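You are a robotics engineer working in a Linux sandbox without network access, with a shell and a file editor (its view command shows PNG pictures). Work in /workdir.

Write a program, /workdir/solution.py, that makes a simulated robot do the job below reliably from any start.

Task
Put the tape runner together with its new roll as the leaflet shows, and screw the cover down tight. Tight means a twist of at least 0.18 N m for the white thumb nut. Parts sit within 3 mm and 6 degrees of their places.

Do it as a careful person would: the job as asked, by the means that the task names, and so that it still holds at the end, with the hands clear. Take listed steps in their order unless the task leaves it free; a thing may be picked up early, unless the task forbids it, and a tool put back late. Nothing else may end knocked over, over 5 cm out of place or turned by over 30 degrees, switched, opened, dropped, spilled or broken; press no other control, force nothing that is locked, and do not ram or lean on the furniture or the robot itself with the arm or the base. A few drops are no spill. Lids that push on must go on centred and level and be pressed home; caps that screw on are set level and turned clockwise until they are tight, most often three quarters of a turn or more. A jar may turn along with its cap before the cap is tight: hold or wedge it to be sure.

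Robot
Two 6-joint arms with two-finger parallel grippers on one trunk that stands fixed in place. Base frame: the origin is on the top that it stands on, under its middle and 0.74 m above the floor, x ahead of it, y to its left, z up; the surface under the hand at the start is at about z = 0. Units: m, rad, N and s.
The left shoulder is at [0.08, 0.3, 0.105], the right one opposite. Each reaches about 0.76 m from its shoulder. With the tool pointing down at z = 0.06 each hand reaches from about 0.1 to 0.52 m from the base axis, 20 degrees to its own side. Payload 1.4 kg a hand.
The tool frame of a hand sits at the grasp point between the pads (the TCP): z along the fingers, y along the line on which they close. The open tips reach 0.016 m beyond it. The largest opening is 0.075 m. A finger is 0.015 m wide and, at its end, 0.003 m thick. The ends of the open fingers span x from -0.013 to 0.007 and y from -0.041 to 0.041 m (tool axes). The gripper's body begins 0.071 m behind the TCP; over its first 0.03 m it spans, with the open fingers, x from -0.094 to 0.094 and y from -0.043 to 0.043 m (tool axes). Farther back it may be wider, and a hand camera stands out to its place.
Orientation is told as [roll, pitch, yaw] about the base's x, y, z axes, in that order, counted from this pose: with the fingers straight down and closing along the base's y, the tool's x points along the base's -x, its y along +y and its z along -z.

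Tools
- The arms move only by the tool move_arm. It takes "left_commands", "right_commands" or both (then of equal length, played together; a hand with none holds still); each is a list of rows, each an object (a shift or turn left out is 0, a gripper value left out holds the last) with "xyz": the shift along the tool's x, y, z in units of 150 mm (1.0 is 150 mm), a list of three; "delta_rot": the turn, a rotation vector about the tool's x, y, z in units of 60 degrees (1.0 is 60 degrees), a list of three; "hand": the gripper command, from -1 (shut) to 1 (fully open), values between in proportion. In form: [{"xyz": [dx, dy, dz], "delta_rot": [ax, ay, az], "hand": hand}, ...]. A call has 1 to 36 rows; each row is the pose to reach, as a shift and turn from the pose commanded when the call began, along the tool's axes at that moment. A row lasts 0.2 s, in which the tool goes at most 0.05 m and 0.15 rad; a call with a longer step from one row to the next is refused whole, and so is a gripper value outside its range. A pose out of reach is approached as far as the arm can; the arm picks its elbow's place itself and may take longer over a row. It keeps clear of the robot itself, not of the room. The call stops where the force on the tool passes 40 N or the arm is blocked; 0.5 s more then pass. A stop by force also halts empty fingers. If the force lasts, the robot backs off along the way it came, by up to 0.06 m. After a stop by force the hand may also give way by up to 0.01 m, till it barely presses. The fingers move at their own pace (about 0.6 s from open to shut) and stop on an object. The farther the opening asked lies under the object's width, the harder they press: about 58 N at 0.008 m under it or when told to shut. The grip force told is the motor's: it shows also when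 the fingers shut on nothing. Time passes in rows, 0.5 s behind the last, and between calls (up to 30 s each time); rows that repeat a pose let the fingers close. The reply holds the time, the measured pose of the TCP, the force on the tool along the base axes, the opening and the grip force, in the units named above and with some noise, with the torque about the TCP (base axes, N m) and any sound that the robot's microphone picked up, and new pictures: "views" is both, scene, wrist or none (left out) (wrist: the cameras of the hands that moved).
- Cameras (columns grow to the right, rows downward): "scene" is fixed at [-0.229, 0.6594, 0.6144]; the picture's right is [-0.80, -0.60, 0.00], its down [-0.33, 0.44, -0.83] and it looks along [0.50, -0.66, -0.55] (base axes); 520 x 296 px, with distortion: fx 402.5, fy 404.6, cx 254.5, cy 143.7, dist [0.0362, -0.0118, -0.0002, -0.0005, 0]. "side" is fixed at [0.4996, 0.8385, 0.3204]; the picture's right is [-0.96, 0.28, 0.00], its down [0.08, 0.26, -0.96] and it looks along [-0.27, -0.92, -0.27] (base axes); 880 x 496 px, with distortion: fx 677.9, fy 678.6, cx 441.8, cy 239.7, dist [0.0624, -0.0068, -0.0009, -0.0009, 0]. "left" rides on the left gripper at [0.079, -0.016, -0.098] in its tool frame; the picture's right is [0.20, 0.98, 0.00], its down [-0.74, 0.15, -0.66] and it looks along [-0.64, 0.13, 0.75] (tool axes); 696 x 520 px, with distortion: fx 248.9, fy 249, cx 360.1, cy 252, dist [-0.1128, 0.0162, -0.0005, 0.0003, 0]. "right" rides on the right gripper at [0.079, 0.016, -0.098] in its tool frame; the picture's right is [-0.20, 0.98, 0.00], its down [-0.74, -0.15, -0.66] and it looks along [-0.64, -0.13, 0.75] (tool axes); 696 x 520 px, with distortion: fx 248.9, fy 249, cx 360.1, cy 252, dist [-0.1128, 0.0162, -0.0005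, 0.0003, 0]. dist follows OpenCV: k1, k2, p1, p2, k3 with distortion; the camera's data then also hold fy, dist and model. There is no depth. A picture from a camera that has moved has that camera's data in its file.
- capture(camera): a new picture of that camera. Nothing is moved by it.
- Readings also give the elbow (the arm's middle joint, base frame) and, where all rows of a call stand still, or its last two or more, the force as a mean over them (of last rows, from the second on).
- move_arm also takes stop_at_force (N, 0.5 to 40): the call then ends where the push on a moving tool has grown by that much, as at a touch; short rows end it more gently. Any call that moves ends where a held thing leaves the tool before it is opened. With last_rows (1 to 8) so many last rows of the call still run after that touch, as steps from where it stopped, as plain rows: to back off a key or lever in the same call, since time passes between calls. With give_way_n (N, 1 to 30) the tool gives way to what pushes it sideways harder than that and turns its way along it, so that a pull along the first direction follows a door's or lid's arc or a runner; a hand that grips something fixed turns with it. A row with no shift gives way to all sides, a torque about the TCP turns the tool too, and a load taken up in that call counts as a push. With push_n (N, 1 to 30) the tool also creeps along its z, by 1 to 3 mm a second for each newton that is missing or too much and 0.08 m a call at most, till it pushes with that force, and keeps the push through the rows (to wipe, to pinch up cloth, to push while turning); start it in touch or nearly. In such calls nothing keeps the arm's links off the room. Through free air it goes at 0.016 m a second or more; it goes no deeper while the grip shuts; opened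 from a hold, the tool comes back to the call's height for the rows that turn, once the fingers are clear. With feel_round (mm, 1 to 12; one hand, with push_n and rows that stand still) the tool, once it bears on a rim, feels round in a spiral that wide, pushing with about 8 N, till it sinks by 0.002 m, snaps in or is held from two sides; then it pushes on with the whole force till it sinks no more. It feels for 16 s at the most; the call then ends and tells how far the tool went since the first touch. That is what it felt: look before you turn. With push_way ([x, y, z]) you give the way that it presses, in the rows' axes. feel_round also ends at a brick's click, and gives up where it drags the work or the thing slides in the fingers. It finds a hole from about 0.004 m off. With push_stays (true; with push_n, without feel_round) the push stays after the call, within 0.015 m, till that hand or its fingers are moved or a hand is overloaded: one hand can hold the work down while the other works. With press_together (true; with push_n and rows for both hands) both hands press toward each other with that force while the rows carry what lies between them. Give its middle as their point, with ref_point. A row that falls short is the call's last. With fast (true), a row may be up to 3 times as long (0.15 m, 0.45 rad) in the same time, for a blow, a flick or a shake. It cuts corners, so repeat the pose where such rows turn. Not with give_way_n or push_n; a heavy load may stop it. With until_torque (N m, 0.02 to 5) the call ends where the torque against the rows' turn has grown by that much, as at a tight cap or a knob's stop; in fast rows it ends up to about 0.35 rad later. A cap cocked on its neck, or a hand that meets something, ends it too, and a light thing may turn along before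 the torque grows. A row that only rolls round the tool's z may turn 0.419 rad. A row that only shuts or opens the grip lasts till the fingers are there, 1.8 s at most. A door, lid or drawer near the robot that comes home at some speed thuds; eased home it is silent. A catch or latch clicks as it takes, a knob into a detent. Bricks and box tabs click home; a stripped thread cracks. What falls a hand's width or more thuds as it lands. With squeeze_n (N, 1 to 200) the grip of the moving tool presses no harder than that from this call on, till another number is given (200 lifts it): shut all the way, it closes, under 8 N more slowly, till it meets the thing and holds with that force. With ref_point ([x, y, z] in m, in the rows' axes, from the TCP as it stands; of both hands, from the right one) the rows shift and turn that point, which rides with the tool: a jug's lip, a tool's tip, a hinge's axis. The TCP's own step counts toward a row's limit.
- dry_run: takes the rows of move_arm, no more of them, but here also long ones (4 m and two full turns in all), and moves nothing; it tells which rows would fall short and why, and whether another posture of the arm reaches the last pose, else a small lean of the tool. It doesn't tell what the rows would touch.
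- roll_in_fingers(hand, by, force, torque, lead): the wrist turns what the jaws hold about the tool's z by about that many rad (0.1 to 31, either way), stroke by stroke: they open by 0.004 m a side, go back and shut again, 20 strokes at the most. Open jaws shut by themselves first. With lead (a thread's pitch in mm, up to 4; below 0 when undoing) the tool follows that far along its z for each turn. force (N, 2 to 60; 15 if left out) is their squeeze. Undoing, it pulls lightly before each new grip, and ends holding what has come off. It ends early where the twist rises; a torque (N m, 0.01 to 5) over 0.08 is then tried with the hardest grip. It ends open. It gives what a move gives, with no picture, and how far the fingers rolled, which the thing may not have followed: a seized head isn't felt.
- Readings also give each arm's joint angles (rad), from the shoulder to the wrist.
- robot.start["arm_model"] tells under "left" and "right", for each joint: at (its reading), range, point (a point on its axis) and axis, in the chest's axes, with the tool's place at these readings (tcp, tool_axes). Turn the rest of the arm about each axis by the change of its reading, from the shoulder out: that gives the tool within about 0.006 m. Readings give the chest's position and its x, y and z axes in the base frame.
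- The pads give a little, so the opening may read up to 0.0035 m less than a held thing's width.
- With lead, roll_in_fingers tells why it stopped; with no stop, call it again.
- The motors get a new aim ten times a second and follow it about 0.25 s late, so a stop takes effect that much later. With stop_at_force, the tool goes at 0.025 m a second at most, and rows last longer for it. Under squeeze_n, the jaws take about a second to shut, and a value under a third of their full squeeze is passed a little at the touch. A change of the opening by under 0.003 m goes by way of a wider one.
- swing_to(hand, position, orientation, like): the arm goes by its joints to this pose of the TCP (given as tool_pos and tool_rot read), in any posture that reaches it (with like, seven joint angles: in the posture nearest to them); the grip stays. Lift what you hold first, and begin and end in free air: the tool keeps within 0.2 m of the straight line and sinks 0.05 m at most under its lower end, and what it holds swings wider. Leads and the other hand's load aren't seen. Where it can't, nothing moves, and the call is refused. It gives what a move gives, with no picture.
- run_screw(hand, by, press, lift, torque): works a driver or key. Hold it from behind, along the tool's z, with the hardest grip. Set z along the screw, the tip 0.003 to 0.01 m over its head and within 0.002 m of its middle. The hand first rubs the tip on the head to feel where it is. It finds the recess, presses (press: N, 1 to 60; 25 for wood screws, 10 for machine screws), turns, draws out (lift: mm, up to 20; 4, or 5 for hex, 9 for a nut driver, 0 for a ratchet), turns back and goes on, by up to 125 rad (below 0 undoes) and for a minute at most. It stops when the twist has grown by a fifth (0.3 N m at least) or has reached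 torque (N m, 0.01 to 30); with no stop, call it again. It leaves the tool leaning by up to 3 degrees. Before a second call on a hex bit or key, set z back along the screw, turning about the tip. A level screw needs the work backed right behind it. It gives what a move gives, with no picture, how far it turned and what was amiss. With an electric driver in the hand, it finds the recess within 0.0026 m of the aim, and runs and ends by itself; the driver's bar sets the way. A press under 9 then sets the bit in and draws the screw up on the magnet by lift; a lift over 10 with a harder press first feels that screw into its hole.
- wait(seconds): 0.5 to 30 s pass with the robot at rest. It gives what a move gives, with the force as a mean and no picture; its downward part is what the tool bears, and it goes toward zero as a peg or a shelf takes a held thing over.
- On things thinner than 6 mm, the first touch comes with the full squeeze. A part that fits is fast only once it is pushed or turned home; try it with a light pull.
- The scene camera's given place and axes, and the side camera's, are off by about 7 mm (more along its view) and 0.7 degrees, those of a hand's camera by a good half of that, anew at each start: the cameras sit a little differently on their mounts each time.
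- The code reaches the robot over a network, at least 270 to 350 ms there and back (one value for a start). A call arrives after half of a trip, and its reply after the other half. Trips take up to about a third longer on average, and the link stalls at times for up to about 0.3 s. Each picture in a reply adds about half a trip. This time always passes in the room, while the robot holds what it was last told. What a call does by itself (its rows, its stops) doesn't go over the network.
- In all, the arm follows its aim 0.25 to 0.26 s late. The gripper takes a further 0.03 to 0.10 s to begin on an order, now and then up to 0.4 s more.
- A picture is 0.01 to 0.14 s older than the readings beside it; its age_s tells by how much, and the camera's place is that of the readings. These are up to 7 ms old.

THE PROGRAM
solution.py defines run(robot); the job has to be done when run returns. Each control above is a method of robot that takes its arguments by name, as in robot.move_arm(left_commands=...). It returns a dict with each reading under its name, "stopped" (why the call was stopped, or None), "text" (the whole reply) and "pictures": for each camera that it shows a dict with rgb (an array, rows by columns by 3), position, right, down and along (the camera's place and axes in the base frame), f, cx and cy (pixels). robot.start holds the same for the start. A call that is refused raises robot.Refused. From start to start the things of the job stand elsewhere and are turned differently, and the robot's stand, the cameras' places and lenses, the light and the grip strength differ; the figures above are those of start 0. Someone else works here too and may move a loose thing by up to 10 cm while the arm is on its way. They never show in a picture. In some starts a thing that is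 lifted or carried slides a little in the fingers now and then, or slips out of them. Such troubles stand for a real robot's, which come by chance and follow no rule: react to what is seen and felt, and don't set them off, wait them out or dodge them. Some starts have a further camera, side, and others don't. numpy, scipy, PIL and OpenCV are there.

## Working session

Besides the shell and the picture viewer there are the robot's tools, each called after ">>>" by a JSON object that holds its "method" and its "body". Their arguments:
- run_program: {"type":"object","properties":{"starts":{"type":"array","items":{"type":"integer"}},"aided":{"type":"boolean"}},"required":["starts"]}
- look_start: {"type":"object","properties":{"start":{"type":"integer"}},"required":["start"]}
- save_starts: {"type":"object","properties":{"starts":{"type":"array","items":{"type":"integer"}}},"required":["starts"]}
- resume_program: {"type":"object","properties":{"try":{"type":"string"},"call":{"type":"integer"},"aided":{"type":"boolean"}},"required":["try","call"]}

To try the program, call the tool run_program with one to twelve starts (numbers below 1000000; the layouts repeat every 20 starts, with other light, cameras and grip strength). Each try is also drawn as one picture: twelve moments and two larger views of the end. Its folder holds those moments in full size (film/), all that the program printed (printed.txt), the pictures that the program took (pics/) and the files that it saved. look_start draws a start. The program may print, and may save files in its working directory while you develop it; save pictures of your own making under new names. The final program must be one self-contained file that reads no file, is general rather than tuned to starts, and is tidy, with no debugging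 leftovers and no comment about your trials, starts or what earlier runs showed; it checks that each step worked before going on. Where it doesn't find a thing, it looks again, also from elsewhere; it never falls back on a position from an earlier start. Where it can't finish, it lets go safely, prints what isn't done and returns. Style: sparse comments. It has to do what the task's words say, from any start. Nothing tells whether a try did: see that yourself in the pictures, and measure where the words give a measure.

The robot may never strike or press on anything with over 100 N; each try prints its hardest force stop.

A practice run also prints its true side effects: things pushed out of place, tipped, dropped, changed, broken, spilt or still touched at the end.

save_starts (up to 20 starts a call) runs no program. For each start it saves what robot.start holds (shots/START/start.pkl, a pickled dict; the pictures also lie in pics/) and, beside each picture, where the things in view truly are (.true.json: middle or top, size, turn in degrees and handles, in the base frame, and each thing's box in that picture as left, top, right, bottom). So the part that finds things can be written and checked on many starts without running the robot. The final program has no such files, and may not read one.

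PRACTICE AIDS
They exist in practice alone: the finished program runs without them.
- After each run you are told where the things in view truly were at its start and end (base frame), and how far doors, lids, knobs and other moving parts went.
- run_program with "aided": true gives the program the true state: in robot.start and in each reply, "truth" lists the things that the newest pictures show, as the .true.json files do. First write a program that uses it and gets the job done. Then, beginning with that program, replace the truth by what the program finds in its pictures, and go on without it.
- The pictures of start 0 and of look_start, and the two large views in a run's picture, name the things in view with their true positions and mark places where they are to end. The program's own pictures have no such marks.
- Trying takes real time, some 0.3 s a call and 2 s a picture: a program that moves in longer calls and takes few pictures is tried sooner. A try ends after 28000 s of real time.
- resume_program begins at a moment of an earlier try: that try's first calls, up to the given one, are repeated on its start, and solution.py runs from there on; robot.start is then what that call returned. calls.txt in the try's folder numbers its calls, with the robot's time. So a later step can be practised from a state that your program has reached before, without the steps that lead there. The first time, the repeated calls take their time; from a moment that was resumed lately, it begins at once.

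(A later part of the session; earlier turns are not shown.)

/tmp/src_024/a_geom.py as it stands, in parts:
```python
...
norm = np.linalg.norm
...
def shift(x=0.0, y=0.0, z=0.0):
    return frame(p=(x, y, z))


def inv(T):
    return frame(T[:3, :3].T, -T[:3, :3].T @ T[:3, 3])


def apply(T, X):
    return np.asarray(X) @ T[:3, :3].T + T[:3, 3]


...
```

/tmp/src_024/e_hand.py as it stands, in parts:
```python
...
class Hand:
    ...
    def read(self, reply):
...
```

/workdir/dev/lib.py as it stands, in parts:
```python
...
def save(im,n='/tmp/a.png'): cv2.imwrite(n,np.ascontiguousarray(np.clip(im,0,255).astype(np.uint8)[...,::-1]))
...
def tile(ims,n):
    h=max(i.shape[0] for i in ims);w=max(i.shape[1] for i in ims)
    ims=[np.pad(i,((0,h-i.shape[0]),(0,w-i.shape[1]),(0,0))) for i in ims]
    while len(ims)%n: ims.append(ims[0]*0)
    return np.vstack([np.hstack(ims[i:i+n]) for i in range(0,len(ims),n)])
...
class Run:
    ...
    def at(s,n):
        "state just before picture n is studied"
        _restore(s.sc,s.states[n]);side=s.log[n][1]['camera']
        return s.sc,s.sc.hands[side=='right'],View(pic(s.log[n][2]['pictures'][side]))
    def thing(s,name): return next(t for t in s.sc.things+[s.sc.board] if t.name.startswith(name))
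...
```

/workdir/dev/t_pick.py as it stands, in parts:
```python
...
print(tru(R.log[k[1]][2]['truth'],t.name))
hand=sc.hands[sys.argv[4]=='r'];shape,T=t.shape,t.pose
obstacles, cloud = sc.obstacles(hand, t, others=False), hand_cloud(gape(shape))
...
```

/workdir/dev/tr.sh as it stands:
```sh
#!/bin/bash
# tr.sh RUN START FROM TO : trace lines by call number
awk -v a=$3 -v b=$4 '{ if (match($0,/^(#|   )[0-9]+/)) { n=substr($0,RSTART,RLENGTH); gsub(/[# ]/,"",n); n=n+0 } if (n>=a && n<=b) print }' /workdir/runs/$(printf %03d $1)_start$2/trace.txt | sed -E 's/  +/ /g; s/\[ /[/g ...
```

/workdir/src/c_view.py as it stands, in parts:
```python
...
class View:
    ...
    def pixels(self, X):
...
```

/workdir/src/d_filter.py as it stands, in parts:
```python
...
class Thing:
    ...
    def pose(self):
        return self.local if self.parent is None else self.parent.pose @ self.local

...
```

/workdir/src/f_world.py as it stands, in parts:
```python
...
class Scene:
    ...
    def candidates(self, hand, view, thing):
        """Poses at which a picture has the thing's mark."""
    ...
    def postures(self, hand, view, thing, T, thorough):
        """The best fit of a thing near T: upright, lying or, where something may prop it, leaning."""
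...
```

View /workdir/runs/027_start94/film.png

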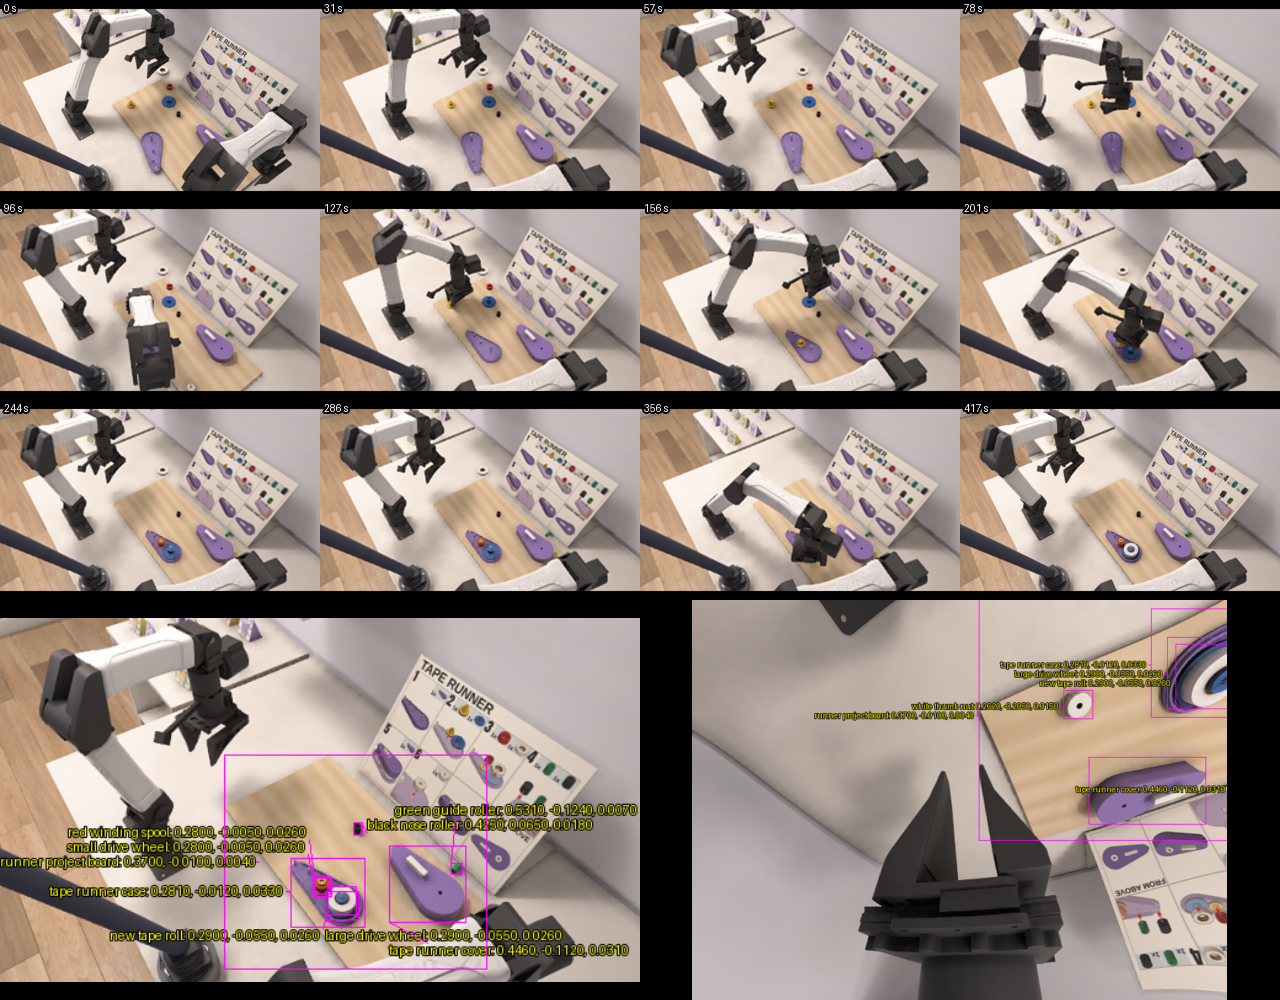

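```bash
cd /workdir && export OMP_NUM_THREADS=1; dev/tr.sh 27 94 110 216 190; python dev/t_pick.py 27 94 guide r | head -70
```

```text
 110 mv l n4 at [278. -10. 74.] short [0.7 -0.9 2.5] [-0.1 -0. 0.1] F[-0.1 0.5 -1.7] T-0.03 w39.7 
 111 detect case [280. -20. 33.] tilt2.2
 111 see case True q0.92 sc0.63 sh0.82 su0 d[0.1 -0.1 -0.3] [-2.3 -0.4 0.1] tilt2.2 
 111 see spool True q0.98 sc0.66 sh1.00 su1 d[0.1 -0.2 -1.] [-0.7 -1.1 0.1] tilt1.2 misfit [-0.5 -0.6 -0.1] [1.6 0.9 0.]
#111 step
#111 step
 112 mv l n13 at [379. 270. 140.] short [1.1 0. 0.4] [0.1 -0.3 0.3] F[2.7 -0.1 1.] T-0.02 w74.8 
 114 mv l n7 at [222. 339. 141.] short [-1.8 0.9 -0.6] [0.2 -0. -0.] F[1.1 0.1 0.7] T0.03 w74.8 
 115 mv r n7 at [378. -267. 141.] short [2.2 -2.7 -1.2] [-0.3 -0.1 -0.3] F[-2.5 0. -0.5] T-0.02 w74.4 
 117 mv r n7 at [222. -341. 141.] short [-2. 0.7 -0.6] [0.2 0.2 0.1] F[1.5 -0.2 1.3] T0.01 w74.4 
 118 mv l n12 at [361. 121. 139.] short [-1.2 -1.5 1.3] [0.2 0.1 -0.] F[-2.4 2.3 -1.4] T0.02 w74.8 
 119 detect thumb nut [261. -214. 15.] tilt0.0r
 120 mv l n12 at [222. 340. 139.] short [-1.5 -0.3 1.2] [0. 0.2 0.3] F[0.6 0.2 0.] T-0.02 w74.8 
 121 mv r n12 at [357. -119. 139.] short [2.8 -0.8 1.] [0.1 -0.4 0.2] F[-2.1 -1.5 -0.2] T-0.02 w74.4 
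 123 mv r n12 at [222. -340. 139.] short [-1.8 -0.1 1.] [0.2 0.4 -0.1] F[-1.4 -0.4 -0.9] T0.03 w74.4 
 124 mv l n4 at [249. 420. 139.] short [1.4 -0.4 1.3] [0. -0. -0.5] F[-0.7 -1.6 -0.3] T0.01 w74.8 
 126 mv l n4 at [221. 340. 140.] short [-1.3 0.2 0.3] [0.2 0.2 0.2] F[0.4 0.2 1.3] T0.02 w74.8 
 127 mv r n4 at [249. -420. 139.] short [1.4 -0.2 0.6] [0.1 -0.2 -0.] F[-1. -0.2 -1.] T-0.03 w74.4 
 129 mv r n4 at [221. -341. 139.] short [-1.1 0.7 0.6] [-0.1 0.1 -0.4] F[1.6 0.2 1.4] T0.01 w74.4 
 130 mv l n4 at [199. 290. 139.] short [0.5 0.3 0.6] [-0. 0.2 -0.3] F[1.2 0.2 0.7] T0.01 w74.8 
 132 mv l n4 at [219. 340. 139.] short [0.6 -0.1 1.3] [0.1 0.1 0.7] F[-1. -0.4 -0.8] T-0.03 w74.8 
 133 mv r n4 at [201. -290. 141.] short [-0.9 -0.1 -1.1] [-0.2 0.3 0.3] F[1.6 1.1 1.4] T-0.01 w74.4 
 135 mv r n4 at [219. -340. 141.] short [1.1 0.1 -0.6] [-0.2 -0.5 -0.1] F[-2.4 0.6 -1.] T0.02 w74.4 
 136 mv l n12 at [289. 101. 141.] short [1.4 -1.5 -0.9] [-0.2 0.1 -0.3] F[-2. 1.6 -1.9] T0.04 w74.8 
 138 mv l n12 at [221. 339. 139.] short [-1.4 0.7 0.7] [0.1 0.1 0.5] F[0.5 0.4 0.4] T-0.03 w74.8 
 139 mv r n12 at [288. -101. 139.] short [1.5 1.2 0.7] [0.2 -0.4 0.3] F[-1.8 -1.9 -1.9] T0.01 w74.4 
Setback: the tape roll is not to be found.
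#140 recover left
 141 mv l n1 at [222. 339. 139.] short [-0.8 0.1 0.1] [0. -0.1 0.] F[-1.1 -0.2 -1.6] T0.01 w74.8 
#141 recover right
 142 mv r n1 at [288. -102. 138.] short [0.6 0.5 1.] [0.1 -0.1 0.] F[2.1 2. 1.1] T-0.03 w74.4 
#142 step
 143 mv r n12 at [223. -340. 139.] short [-2.6 0.2 1.1] [-0.2 0.3 -0.3] F[0.9 -0.3 0.3] T0.01 w74.4 
 144 mv l n7 at [381. 271. 141.] short [-1.4 -0.9 -1.5] [0.1 0.2 -0.1] F[-1.9 -0.3 -0.5] T-0.02 w74.8 
 146 mv l n7 at [219. 341. 139.] short [1.1 -0.7 0.8] [-0.2 -0. -0.] F[1.2 -0.6 1.4] T0.02 w74.8 
 147 mv r n7 at [378. -269. 142.] short [1.6 -0.7 -1.8] [-0.1 -0.3 -0.1] F[-1.9 0.4 -0.9] T0.03 w74.4 
 149 mv r n7 at [220. -340. 139.] short [-0.2 -0. 1.5] [0.3 0.6 0.1] F[0.2 0.2 0.] T-0.04 w74.4 
 150 mv l n12 at [359. 122. 139.] short [1.3 -1.6 0.8] [-0.2 -0.2 -0.2] F[-1.9 1.3 -1.] T-0.05 w74.8 
 152 mv l n12 at [221. 339. 141.] short [-0.8 1.2 -1.3] [-0. 0.1 0.4] F[1.1 0.6 0.4] T-0.04 w74.8 
 153 mv r n12 at [360. -120. 140.] short [0.2 -0.1 0.4] [-0.2 -0. 0.] F[-3.4 -1.7 -0.7] T-0.01 w74.4 
 155 mv r n12 at [221. -341. 140.] short [-1.1 1.4 0.4] [0.1 0.4 0.2] F[2.4 -0.2 0.1] T-0.04 w74.4 
 156 mv l n4 at [249. 419. 139.] short [0.7 0.5 1.4] [-0.1 -0.3 -0.3] F[-1.6 -1.4 -1.] T0.01 w74.8 
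 157 detect tape roll [537. 328. 8.] tilt0.0r
#157 take_part tape roll
#157 take tape roll . 0.0473
 plan tape roll cost3.0 left pitch 8->7 yaw -114->-134 to [288. -63. 18.] 0.6s
 158 mv l n24 at [538. 325. 61.] short [-2.7 -1.3 -1.2] [0.2 0.5 -0.3] F[-3.7 -0.1 -0.8] T0.00 w69.7 
 159 see tape roll True q0.87 sc0.57 sh1.00 su6 d[-0.6 -0.1 -2.2] [-0.2 0.1 0.1] tilt0.0r 
#159 pick left tape roll [0. 1. 20.]
 160 mv l n2 at [535. 326. 38.] short [-0.3 0.5 -0.2] [0.4 -0.1 -0.1] F[0.4 0.1 0.2] T0.01 w69.7 
 161 see tape roll True q0.87 sc0.61 sh1.00 su1 d[-0.2 0.2 -0.7] [-0.1 0. 0.] tilt0.1r 
 162 mv l n2 at [536. 328. 21.] short [0.1 -0.1 -0.2] [0.2 0.2 -0.1] F[0.9 0.2 1.3] T0.00 w69.7 
 163 see tape roll True q0.88 sc0.65 sh1.00 su1 d[-0.3 -0.1 -0.3] [-0. -0. 0.] tilt0.1r 
 164 grip (0,) -> 52.4 F[0.4 -0.7 2.6] 
#164 hold left tape roll
#164 step
#164 fit_part left
#164 present left [288. -63. 18.]
 165 mv l n26 at [289. -61. 83.] short [0.5 -1.1 2.2] [-0.6 0.1 0.2] F[1.3 -2.4 1.] T-0.02 w52.4 misfit [1.3 -0.2 45.1] [1. -0. 0.]
 166 see case True q0.98 sc0.74 sh0.74 su1 d[-0. 0. 0.1] [-0. -0. -0.] tilt0.7 
 166 see tape roll True q0.97 sc0.58 sh0.79 su2 d[0.5 -0.1 -0.4] [0.3 1. -0.4] tilt0.6 misfit [0.9 -2.4 44.9] [0.5 -0.6 0.]
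#166 line_up left 0.0423
 167 mv l n1 at [287. -61. 77.] short [1.2 -0.8 2.3] [-0.6 -0.5 0.4] F[2. -3.6 0.7] T-0.02 w52.4 misfit [1.3 1.2 40.1] [0.4 -0.7 0.]
 168 see case True q0.97 sc0.76 sh0.74 su0 d[0. 0. 0.] [0. -0. -0.] tilt0.7 
 168 see tape roll True q0.97 sc0.67 sh0.80 su0 d[0. -0. -0.] [0.1 -0.1 -0.2] tilt0.6 misfit [1.2 0. 39.7] [0.5 -0.6 0.]
 169 mv l n1 at [288. -61. 78.] short [0.3 -0.9 1.2] [-0.2 -0.3 0.1] F[1.8 -3.3 0.6] T-0.02 w52.4 misfit [1. 0.3 41.1] [0.2 -0.3 0.]
 170 see case True q0.91 sc0.74 sh0.75 su0 d[-0. 0. 0.] [0. -0. -0.] tilt0.7 
 170 see tape roll True q0.97 sc0.64 sh0.79 su0 d[0. -0. -0.] [0.1 0. -0.1] tilt0.5 misfit [0.9 0.1 40.9] [0.2 -0.3 0.]
 171 mv l n5 at [288. -62. 71.] short [0.6 -0.2 -1.2] [-0.1 -0.2 0.1] F[0.2 -0.5 0.9] T-0.01 w52.4 misfit [0.4 0.6 33.5] [0.2 -0.1 0.]
 172 see case True q0.89 sc0.73 sh0.73 su0 d[0. 0. 0.] [0. -0. -0.] tilt0.7 
 172 see tape roll True q0.98 sc0.74 sh0.79 su0 d[-0. -0. 0.] [0. -0. -0.1] tilt0.5 misfit [-0.2 0.6 33.8] [0.2 0.1 0.]
#172 line_up left 0.0240
 173 mv l n3 at [288. -63. 63.] short [0.6 0.9 -1.7] [0. -0.1 0.] F[-0.6 0.5 -0.1] T0.00 w52.4 misfit [-0.7 0.8 25.8] [0.1 -0. 0.]
 174 see case True q0.92 sc0.73 sh0.74 su0 d[0. 0. 0.] [0. -0. -0.] tilt0.7 
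 174 see tape roll True q0.97 sc0.68 sh0.79 su0 d[-0. -0. 0.] [0. -0. -0.] tilt0.6 misfit [-1.2 1. 26.2] [0.1 0.1 0.]
 175 mv l n1 at [287. -62. 61.] short [1.1 0.1 0.2] [0.1 -0.2 -0.] F[0.8 -0.8 -0.1] T-0.02 w52.4 misfit [0.1 1.2 23.9] [0.2 0. 0.]
 176 see case True q1.00 sc0.74 sh0.75 su1 d[0. 0. 0.] [0. -0. -0.] tilt0.7 
 176 see tape roll True q0.97 sc0.66 sh0.79 su0 d[-0. -0. 0.] [0. -0. -0.] tilt0.5 misfit [-0.2 1.3 23.7] [0.2 0.1 0.]
 177 mv l n1 at [288. -62. 61.] short [0.8 0.2 0.2] [0.1 -0.1 -0.] F[-0.4 1.6 -0.7] T-0.01 w52.4 misfit [-0. 0.9 23.8] [0.2 0.1 0.]
 178 see case True q1.00 sc0.74 sh0.75 su1 d[-0. 0. 0.1] [0.1 -0.1 -0.] tilt0.4r 
 178 see tape roll True q0.97 sc0.69 sh0.79 su0 d[-0. 0. 0.] [0. -0. -0.] tilt0.4 misfit [-0.2 1.4 23.8] [0. 0.1 0.]
 179 mv l n1 at [289. -63. 61.] short [0.5 0.2 0.1] [0.2 -0. -0.2] F[0.2 0.6 1.3] T0.01 w52.4 misfit [-0.2 0.5 23.9] [0.1 0.2 0.]
 180 see case True q1.00 sc0.73 sh0.76 su0 d[-0. 0. 0.] [0. -0. -0.] tilt0.4r 
 180 see tape roll True q0.97 sc0.68 sh0.79 su0 d[-0. 0. 0.] [0. -0. -0.] tilt0.5 misfit [-0.7 1.3 24.] [0. 0.3 0.]
 181 mv l n6 at [291. -60. 53.] short [-1.6 -1.9 -1.9] [0. 0.7 -0.2] F[-0.9 1.1 0.7] T0.04 w52.4 misfit [1.5 -2.2 15.8] [-0.7 0.1 0.]
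 182 see case True q1.00 sc0.73 sh0.75 su1 d[-0. 0.1 0.] [0. -0. -0.] tilt0.4r 
 182 see tape roll True q0.97 sc0.71 sh0.79 su0 d[-0. -0. 0.] [0. -0. -0.] tilt1.1 misfit [1. -1.6 16.] [-0.6 0.3 0.]
 183 mv l n9 at [290. -62. 38.] short [-0.2 -0.2 -1.3] [-0.2 0.3 0.2] F[0.8 -1.6 2.9] T0.02 w52.4 misfit [0.2 -0.4 0.8] [-0.4 -0.1 0.]
#183 release left .
 184 grip (0.064,) -> 64.4 F[0.6 -0.6 1.] 
 185 mv l n4 at [287. -66. 76.] short [-1.4 0.9 0.8] [0.1 0.1 0.] F[-1. 2.3 -1.3] T-0.02 w64.4 
 186 see case True q0.98 sc0.73 sh0.97 su1 d[-0. 0. 0.] [0. -0. -0.] tilt0.4r 
 186 see tape roll True q0.90 sc0.68 sh1.00 su1 d[0.7 0.5 -1.] [0.5 -1.2 -0.] tilt0.5 misfit [0.1 -1.2 1.8] [0.9 0.2 0.]
#186 step
#186 step
#186 take_part guide roller
#186 take guide roller . 0.0298
 plan guide roller none
 plan guide roller none
#186 take guide roller .
 plan guide roller none
 plan guide roller none
#186 clear . . guide roller
#186 take cover .
 plan cover cost3.6 right pitch -16->-16 yaw 90->70 to [145. -16. 0.] 0.5s
 187 mv l n24 at [219. 340. 140.] short [0.8 -0.3 0.5] [-0.3 -0.1 0.1] F[0. 0.6 0.] T-0.03 w64.4 
 188 grip (0.03,) -> 29.9 F[1.4 0.6 -1.] 
 189 mv r n15 at [443. -126. 98.] short [1.6 0.7 -0.5] [0.2 -0.4 0.3] F[-3.9 -2.4 -0.7] T-0.01 w29.9 
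 190 see cover True q0.94 sc0.67 sh0.84 su1 d[-0.1 0.1 -0.2] [0. 0. 0.] tilt0.1r 
#190 pick right cover [59. 0. 51.]
 191 mv r n2 at [444. -118. 77.] short [0.8 -1.2 -0.4] [0.1 0. -0.3] F[-2.4 -0.6 -0.8] T0.00 w29.9 
 192 see cover True q0.93 sc0.68 sh0.72 su1 d[0. 0. -0.1] [0. 0. 0.] tilt0.1r 
 193 mv r n2 at [444. -113. 61.] short [0.8 -0.7 -2.1] [-0.1 0. -0.2] F[0.2 0. 1.5] T0.00 w29.9 
 194 see cover True q0.93 sc0.69 sh0.62 su3 d[0.1 0.2 -0.2] [0.1 0. 0.] tilt0.1r 
 195 mv r n1 at [445. -114. 60.] short [-0.2 0.1 -0.8] [-0.2 0. -0.2] F[-0.2 -0.1 1.2] T0.03 w29.9 
 196 grip (0,) -> 13.3 F[-1.4 -0.8 1.2] 
#196 hold right cover
#196 step
#196 put_down right .
 197 mv r n25 at [441. -88. 108.] short [-275.4 127.6 -45.2] [0.8 -0.2 -17.9] F[5.1 2.4 1.3] T-0.02 w0.0 stopped in row 8 (right hand): the held thing left the tool
Setback: the right hand was stopped: stopped in row 8 (right hand): the held thing left the tool
#197 recover left
 198 mv l n1 at [219. 341. 139.] short [0.5 -0.2 0.5] [0. -0.1 -0.1] F[0.4 -0.9 -1.] T0.00 w64.4 
#198 recover right
 199 grip (0,) -> 0.0 F[2.2 0.8 0.4] 
The cover has slipped out.
#199 release right .
 200 grip (0.024,) -> 24.0 F[1.8 0.6 -0.4] 
 201 mv r n1 at [440. -88. 108.] short [0.6 -0.3 0.2] [0. 0. -0.1] F[3.2 1.8 0.7] T0.03 w24.0 
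#201 step
#201 take_part guide roller
#201 take guide roller . 0.0298
 plan guide roller none
 plan guide roller none
#201 take guide roller .
 plan guide roller none
 plan guide roller none
#201 clear . . guide roller
Setback: there is no way to get on.
#201 recover left
 202 mv l n1 at [219. 341. 139.] short [0.1 0. 0.] [-0. 0.1 -0.] F[0.4 -0.3 -0.6] T0.05 w64.4 
#202 recover right
 203 mv r n1 at [440. -88. 108.] short [0.1 0.1 0.] [0. 0. -0.] F[2.7 1.4 1.3] T-0.04 w24.0 
#203 step
#203 take_part guide roller
#203 take guide roller . 0.0298
 plan guide roller none
 plan guide roller none
#203 take guide roller .
 plan guide roller none
 plan guide roller none
#203 clear . . guide roller
Setback: there is no way to get on.
#203 recover left
 204 mv l n1 at [219. 341. 139.] short [0. 0. 0.] [0. 0. 0.] F[0.9 -0.1 0.] T0.00 w64.4 
#204 recover right
 205 mv r n1 at [440. -88. 108.] short [0. -0. -0.1] [0. -0. 0.] F[1.7 1.5 0.] T0.01 w24.0 
#205 step
#205 take_part guide roller
#205 take guide roller . 0.0298
 plan guide roller none
 plan guide roller none
#205 take guide roller .
 plan guide roller none
 plan guide roller none
#205 clear . . guide roller
Setback: there is no way to get on.
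#205 recover left
 206 mv l n1 at [219. 341. 139.] short [0. 0. 0.] [0. 0. 0.] F[1.3 -0.6 0.2] T-0.05 w64.4 
#206 recover right
 207 mv r n1 at [440. -88. 108.] short [-0. 0.1 -0.] [0. 0. -0.] F[1.5 1.6 -0.1] T-0.03 w24.0 
#207 step
#207 take_part guide roller
#207 take guide roller . 0.0298
 plan guide roller none
 plan guide roller none
#207 take guide roller .
 plan guide roller none
 plan guide roller none
#207 clear . . guide roller
Setback: there is no way to get on.
#207 recover left
 208 mv l n1 at [219. 341. 139.] short [0. 0. 0.] [0. 0. 0.] F[0.1 -0.5 -0.6] T0.01 w64.4 
#208 recover right
 209 mv r n1 at [439. -88. 108.] short [0.8 -0.3 -0.1] [-0. -0. 0.] F[2.3 0.7 1.2] T-0.01 w24.0 
#209 step
#209 take_part guide roller
#209 take guide roller . 0.0298
 plan guide roller none
 plan guide roller none
#209 take guide roller .
 plan guide roller none
 plan guide roller none
#209 clear . . guide roller
Setback: there is no way to get on.
#209 recover left
 210 mv l n1 at [219. 341. 139.] short [0. 0. 0.] [0. 0. 0.] F[0.2 0.1 0.6] T0.00 w64.4 
#210 recover right
 211 mv r n1 at [439. -88. 108.] short [0.1 -0. 0.] [-0. -0. 0.] F[1.5 1.6 0.6] T0.00 w24.0 
#211 step
#211 take_part guide roller
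#211 take guide roller . 0.0298
 plan guide roller none
 plan guide roller none
#211 take guide roller .
 plan guide roller none
 plan guide roller none
#211 clear . . guide roller
Setback: there is no way to get on.
#211 recover left
 212 mv l n1 at [219. 341. 139.] short [0. 0. 0.] [0. 0. 0.] F[0.4 -0.3 0.] T-0.02 w64.4 
#212 recover right
 213 mv r n1 at [439. -88. 108.] short [0. -0. -0.1] [0. -0. 0.] F[2.4 1.1 0.8] T-0.01 w24.0 
#213 step
#213 take_part guide roller
#213 take guide roller . 0.0298
 plan guide roller none
 plan guide roller none
#213 take guide roller .
 plan guide roller none
 plan guide roller none
#213 clear . . guide roller
Setback: there is no way to get on.
#213 recover left
 214 mv l n1 at [219. 341. 139.] short [0. 0. 0.] [0. 0. 0.] F[-0.1 -0.1 0.8] T0.00 w64.4 
#214 recover right
 215 mv r n1 at [439. -88. 108.] short [0.1 0. -0.1] [-0.1 -0. -0.] F[2.6 0.9 0.2] T0.02 w24.0 
#215 stand_clear
 216 mv r n16 at [221. -339. 140.] short [-1.5 -1. 0.5] [-0.4 0.6 -0.2] F[1. -0.2 0.5] T0.00 w24.0 
Not done: fitting the guide roller, fitting the nose roller, fitting the cover, fitting the thumb nut, tightening the thumb nut
('at', 213) [[ 0.014 -0.138  0.99   0.521]
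 [-0.098  0.986  0.139 -0.134]
 [-0.995 -0.099  0.001  0.007]
 [ 0.     0.     0.     1.   ]] False True 89.95543172227114 [ 0.531 -0.132  0.007]
{'name': 'green guide roller', 'centre': [0.531, -0.124, 0.007], 'size': [0.014, 0.014, 0.02], 'yaw': -82.0, 'tilt': 90, 'foot_top_z': [-0.003, 0.017]}
[]
-105 11 0 roll -0.26 pitch -15 yaw 12 slack 0.01 room 0.096 strain inf inf gap -5.5 own 8.0 acc inf
-105 11 0.002 roll -0.26 pitch -15 yaw 12 slack 0.01 room 0.096 strain inf inf gap -3.6 own 8.0 acc inf
-105 11 0.004 roll -0.26 pitch -15 yaw 12 slack 0.01 room 0.097 strain inf inf gap -1.7 own 8.0 acc inf
-105 12 0 roll -0.00 pitch -15 yaw 8 slack 0.13 room 0.089 strain 0.5 inf gap -1.6 own 8.0 acc inf
-105 12 0.002 roll -0.00 pitch -15 yaw 8 slack 0.13 room 0.089 strain 0.5 inf gap -0.1 own 8.0 acc inf
-105 12 0.004 roll -0.00 pitch -15 yaw 8 slack 0.13 room 0.090 strain 0.5 inf gap 1.5 own 8.0 acc inf
-105 13 0 roll 0.26 pitch -15 yaw 4 slack 0.22 room 0.081 strain 0.3 0.4 gap -13.1 own 8.0 acc inf
-105 13 0.002 roll 0.26 pitch -15 yaw 4 slack 0.22 room 0.082 strain 0.3 0.4 gap -11.6 own 8.0 acc inf
-105 13 0.004 roll 0.26 pitch -15 yaw 4 slack 0.22 room 0.082 strain 0.3 0.4 gap -10.2 own 8.0 acc inf
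```

```bash
cd /workdir && export OMP_NUM_THREADS=1; sed 's/^hand=sc.hands/t.flip();hand=sc.hands/' dev/t_pick.py > /tmp/t_pick2.py; python /tmp/t_pick2.py 27 94 guide r | tail -n +6 | head -70; echo; python /tmp/t_pick2.py 27 94 guide l | tail -n +6 | head; grep -h "plan guide" runs/0*_start{34,54,74,14}/trace.txt 2>/dev/null; ls runs | tr '\n' ' '
```

```text
[]
56 0 0 roll -0.00 pitch -34 yaw 8 slack 0.74 room 0.162 strain 0.1 0.1 gap -2.5 own 8.0 acc inf
56 0 0.002 roll -0.00 pitch -34 yaw 8 slack 0.75 room 0.163 strain 0.1 0.1 gap -0.8 own 8.0 acc inf
56 0 0.004 roll -0.00 pitch -34 yaw 8 slack 0.75 room 0.164 strain 0.1 0.1 gap -0.3 own 8.0 acc inf
56 1 0 roll -0.26 pitch -33 yaw 18 slack 0.65 room 0.168 strain 0.2 0.2 gap -6.8 own 8.0 acc inf
56 1 0.002 roll -0.26 pitch -33 yaw 18 slack 0.65 room 0.169 strain 0.2 0.2 gap -5.2 own 8.0 acc inf
56 1 0.004 roll -0.26 pitch -33 yaw 18 slack 0.66 room 0.170 strain 0.2 0.2 gap -3.6 own 8.0 acc inf
56 23 0 roll 0.26 pitch -33 yaw -2 slack 0.83 room 0.135 strain 0.1 0.1 gap -6.8 own 8.0 acc inf
56 23 0.002 roll 0.26 pitch -33 yaw -2 slack 0.83 room 0.134 strain 0.1 0.1 gap -5.2 own 8.0 acc inf
56 23 0.004 roll 0.26 pitch -33 yaw -2 slack 0.83 room 0.133 strain 0.1 0.1 gap -3.6 own 8.0 acc inf
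44 0 0 roll -0.00 pitch -46 yaw 8 slack 1.03 room 0.181 strain 0.1 0.1 gap -7.0 own 8.0 acc inf
44 0 0.002 roll -0.00 pitch -46 yaw 8 slack 1.04 room 0.181 strain 0.1 0.1 gap -5.6 own 8.0 acc inf
44 0 0.004 roll -0.00 pitch -46 yaw 8 slack 1.04 room 0.181 strain 0.1 0.1 gap -4.2 own 8.0 acc inf
44 1 0 roll -0.26 pitch -44 yaw 23 slack 0.96 room 0.205 strain 0.1 0.2 gap -16.9 own 8.0 acc inf
44 1 0.002 roll -0.26 pitch -44 yaw 23 slack 0.97 room 0.206 strain 0.1 0.2 gap -15.5 own 8.0 acc inf
44 1 0.004 roll -0.26 pitch -44 yaw 23 slack 0.97 room 0.206 strain 0.1 0.2 gap -14.2 own 8.0 acc inf
44 23 0 roll 0.26 pitch -44 yaw -7 slack 1.10 room 0.160 strain 0.1 0.1 gap -16.9 own 8.0 acc inf
44 23 0.002 roll 0.26 pitch -44 yaw -7 slack 1.11 room 0.159 strain 0.1 0.1 gap -15.5 own 8.0 acc inf
44 23 0.004 roll 0.26 pitch -44 yaw -7 slack 1.11 room 0.159 strain 0.1 0.1 gap -14.2 own 8.0 acc inf
32 0 0 roll -0.00 pitch -58 yaw 8 slack 0.96 room 0.205 strain 0.1 0.1 gap -34.4 own 8.0 acc inf
32 0 0.002 roll -0.00 pitch -58 yaw 8 slack 0.96 room 0.205 strain 0.1 0.1 gap -33.3 own 8.0 acc inf
32 0 0.004 roll -0.00 pitch -58 yaw 8 slack 0.95 room 0.206 strain 0.1 0.1 gap -32.2 own 8.0 acc inf
32 1 0 roll -0.26 pitch -55 yaw 30 slack 1.02 room 0.221 strain 0.1 0.2 gap -43.3 own 8.0 acc inf
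32 1 0.002 roll -0.26 pitch -55 yaw 30 slack 1.01 room 0.222 strain 0.1 0.2 gap -42.3 own 8.0 acc inf
32 1 0.004 roll -0.26 pitch -55 yaw 30 slack 1.01 room 0.223 strain 0.2 0.2 gap -41.3 own 8.0 acc inf
32 23 0 roll 0.26 pitch -55 yaw -15 slack 0.91 room 0.191 strain 0.1 0.1 gap -43.3 own 8.0 acc inf
32 23 0.002 roll 0.26 pitch -55 yaw -15 slack 0.90 room 0.192 strain 0.1 0.1 gap -42.3 own 8.0 acc inf
32 23 0.004 roll 0.26 pitch -55 yaw -15 slack 0.90 room 0.192 strain 0.1 0.1 gap -41.3 own 8.0 acc inf
20 0 0 roll -0.00 pitch -70 yaw 8 slack 0.71 room 0.225 strain 0.1 0.1 gap -59.9 own 8.0 acc inf
20 0 0.002 roll -0.00 pitch -70 yaw 8 slack 0.71 room 0.226 strain 0.1 0.1 gap -59.2 own 8.0 acc inf
20 0 0.004 roll -0.00 pitch -70 yaw 8 slack 0.71 room 0.227 strain 0.1 0.1 gap -58.5 own 8.0 acc inf
20 1 0 roll -0.26 pitch -65 yaw 43 slack 0.73 room 0.235 strain 0.2 0.2 gap -68.0 own 8.0 acc inf
20 1 0.002 roll -0.26 pitch -65 yaw 43 slack 0.73 room 0.236 strain 0.2 0.2 gap -67.3 own 8.0 acc inf
20 1 0.004 roll -0.26 pitch -65 yaw 43 slack 0.73 room 0.237 strain 0.2 0.2 gap -66.7 own 8.0 acc inf
20 23 0 roll 0.26 pitch -65 yaw -28 slack 0.65 room 0.216 strain 0.1 0.1 gap -68.0 own 8.0 acc inf
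20 23 0.002 roll 0.26 pitch -65 yaw -28 slack 0.65 room 0.217 strain 0.1 0.1 gap -67.3 own 8.0 acc inf
20 23 0.004 roll 0.26 pitch -65 yaw -28 slack 0.65 room 0.218 strain 0.1 0.1 gap -66.7 own 8.0 acc inf
10 0 0 roll -0.00 pitch -80 yaw 8 slack 0.33 room 0.232 strain 0.2 0.3 gap -79.0 own 8.0 acc inf
10 0 0.002 roll -0.00 pitch -80 yaw 8 slack 0.33 room 0.232 strain 0.2 0.3 gap -78.7 own 8.0 acc inf
10 0 0.004 roll -0.00 pitch -80 yaw 8 slack 0.33 room 0.233 strain 0.2 0.3 gap -78.3 own 8.0 acc inf
10 1 0 roll -0.26 pitch -72 yaw 64 slack 0.34 room 0.237 strain 0.3 0.3 gap -86.4 own 8.0 acc inf
10 1 0.002 roll -0.26 pitch -72 yaw 64 slack 0.34 room 0.236 strain 0.3 0.3 gap -86.1 own 8.0 acc inf
10 1 0.004 roll -0.26 pitch -72 yaw 64 slack 0.34 room 0.235 strain 0.3 0.3 gap -85.8 own 8.0 acc inf
10 23 0 roll 0.26 pitch -72 yaw -48 slack 0.29 room 0.224 strain 0.2 0.3 gap -86.4 own 8.0 acc inf
10 23 0.002 roll 0.26 pitch -72 yaw -48 slack 0.29 room 0.225 strain 0.2 0.3 gap -86.1 own 8.0 acc inf
10 23 0.004 roll 0.26 pitch -72 yaw -48 slack 0.29 room 0.226 strain 0.2 0.3 gap -85.8 own 8.0 acc inf

[]
56 1 0 roll -0.26 pitch -33 yaw 18 slack 0.10 room 0.128 strain 0.7 inf gap -6.8 own 8.0 acc inf
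56 1 0.002 roll -0.26 pitch -33 yaw 18 slack 0.10 room 0.127 strain 0.7 inf gap -5.2 own 8.0 acc inf
56 1 0.004 roll -0.26 pitch -33 yaw 18 slack 0.11 room 0.127 strain 0.7 inf gap -3.6 own 8.0 acc inf
44 1 0 roll -0.26 pitch -44 yaw 23 slack 0.30 room 0.129 strain 0.4 0.5 gap -16.9 own 8.0 acc inf
44 1 0.002 roll -0.26 pitch -44 yaw 23 slack 0.30 room 0.128 strain 0.4 0.5 gap -15.5 own 8.0 acc inf
44 1 0.004 roll -0.26 pitch -44 yaw 23 slack 0.31 room 0.127 strain 0.4 0.5 gap -14.2 own 8.0 acc inf
32 0 0 roll -0.00 pitch -58 yaw 8 slack 0.17 room 0.097 strain 0.7 0.8 gap -34.4 own 8.0 acc inf
32 0 0.002 roll -0.00 pitch -58 yaw 8 slack 0.17 room 0.096 strain 0.7 0.8 gap -33.3 own 8.0 acc inf
32 0 0.004 roll -0.00 pitch -58 yaw 8 slack 0.18 room 0.095 strain 0.7 0.8 gap -32.2 own 8.0 acc inf
   plan guide roller none
   plan guide roller none
   plan guide roller cost13.1 right pitch -16->-15 yaw 9->53 to [254. 142.  15.] 0.1s
   plan guide roller none
   plan guide roller none
   plan guide roller none
   plan guide roller cost3.6 right pitch 38->-36 yaw -82->9 to [ 382. -275.   10.] 0.3s
   plan guide roller cost11.0 right pitch -0->-0 yaw 98->-85 to [ 359. -265.   15.] 0.3s
   plan guide roller cost1.0 right pitch -0->0 yaw 26->7 to [263.  29.  13.] 0.7s
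002_start0 003_start0 004_start0 005_start1 005_start10 005_start18 005_start9 006_start18 007_start20 007_start21 007_start24 007_start26 007_start27 007_start28 007_start29 007_start31 007_start33 007_start34 007_start35 007_start36 008_start0 009_start0 010_start0 011_start0 012_start0 013_start0 014_start0 015_start0 016_start0 017_start0 018_start0 019_start40 020_start41 020_start44 020_start47 020_start54 021_start47 022_start47 023_start47 024_start62 024_start63 024_start65 024_start66 024_start67 024_start68 024_start69 024_start71 024_start73 024_start75 024_start76 024_start77 025_start66 025_start69 025_start70 025_start72 025_start75 025_start78 025_start79 026_start69 026_start70 026_start75 027_start80 027_start81 027_start82 027_start83 027_start84 027_start85 027_start86 027_start87 027_start88 027_start91 027_start94 027_start96 
```

```bash
cd /workdir && export OMP_NUM_THREADS=1; dev/tr.sh 27 94 0 37 150 | grep -v ' mv '; cat > /tmp/t1.py <<'E'
exec(open('/workdir/dev/lib.py').read())
R=Run(27,94)
ims=[]
for n in (113,119,125,131,157):
    sc,h,v=R.at(n);t=R.thing('tape roll')
    T=shift(.537,.328,0)
    X=apply(inv(h.pose@h.mount),[.537,.328,.008]);uv=v.pixels(X);print(n,h.side,uv,norm(X))
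    c=sc.candidates(h,v,t);print([np.round(x[:3,3],3) for x in c])
    for x in c:
        f=sc.postures(h,v,t,x,False);print('  q%.2f merit %.2f sh %.2f su %.0f g%d'%(f.quality,f.merit,f.share,f.surprise,f.groups))
    im=np.clip(v.image,0,255).astype(np.uint8);cv2.circle(im,tuple(uv.astype(int)),50,(255,0,0));ims.append(im[::-1,::-1])
save(tile(ims,3)[::1,::1])
E
python /tmp/t1.py
```

```text
#0 step
#0 survey
 8 detect spool [516. 190. 21.] tilt7.0
 8 detect nose roller [444. 30. 18.] tilt0.0r
 8 detect large wheel [439. 149. 20.] tilt0.1r
 8 detect small wheel [287. 230. 20.] tilt0.0r
 8 detect cover [445. -127. 31.] tilt0.0r
 8 detect case [237. -16. 33.] tilt0.7
 8 detect thumb nut [263. -211. 15.] tilt0.0r
 8 detect guide roller [532. -129. 7.] tilt90.0r
#37 step
#37 take_case
#37 take case .
 plan case cost1.3 right pitch 0->0 yaw 122->-20 to [288. -63. 8.] 1.5s
113 left [378.9 264.7] 0.34340486491873135
[array([0.5, 0.3, 0. ])]
  q0.38 merit 0.10 sh 1.00 su 4 g2
119 left [568.4 214.7] 0.38316009512259686
[array([ 0.3, -0. ,  0. ]), array([0.5, 0.3, 0. ]), array([0.3, 0. , 0. ])]
  q0.13 merit 0.01 sh 0.73 su 5 g2
  q0.45 merit 0.14 sh 1.00 su 4 g2
  q0.04 merit 0.00 sh 0.75 su 19 g2
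125 left [193.3 265. ] 0.42891432482009423
[array([0.5, 0.3, 0. ])]
  q0.67 merit 0.26 sh 0.64 su 1 g2
131 left [373.3 340.4] 0.4818984889226844
[array([ 0.3, -0. ,  0. ]), array([0.3, 0. , 0. ])]
  q0.09 merit 0.01 sh 0.65 su 3 g2
  q0.11 merit 0.02 sh 0.79 su 1 g2
157 left [193.8 266.5] 0.42810137710995266
[array([0.5, 0.3, 0. ])]
  q0.92 merit 0.49 sh 0.62 su 2 g2
```

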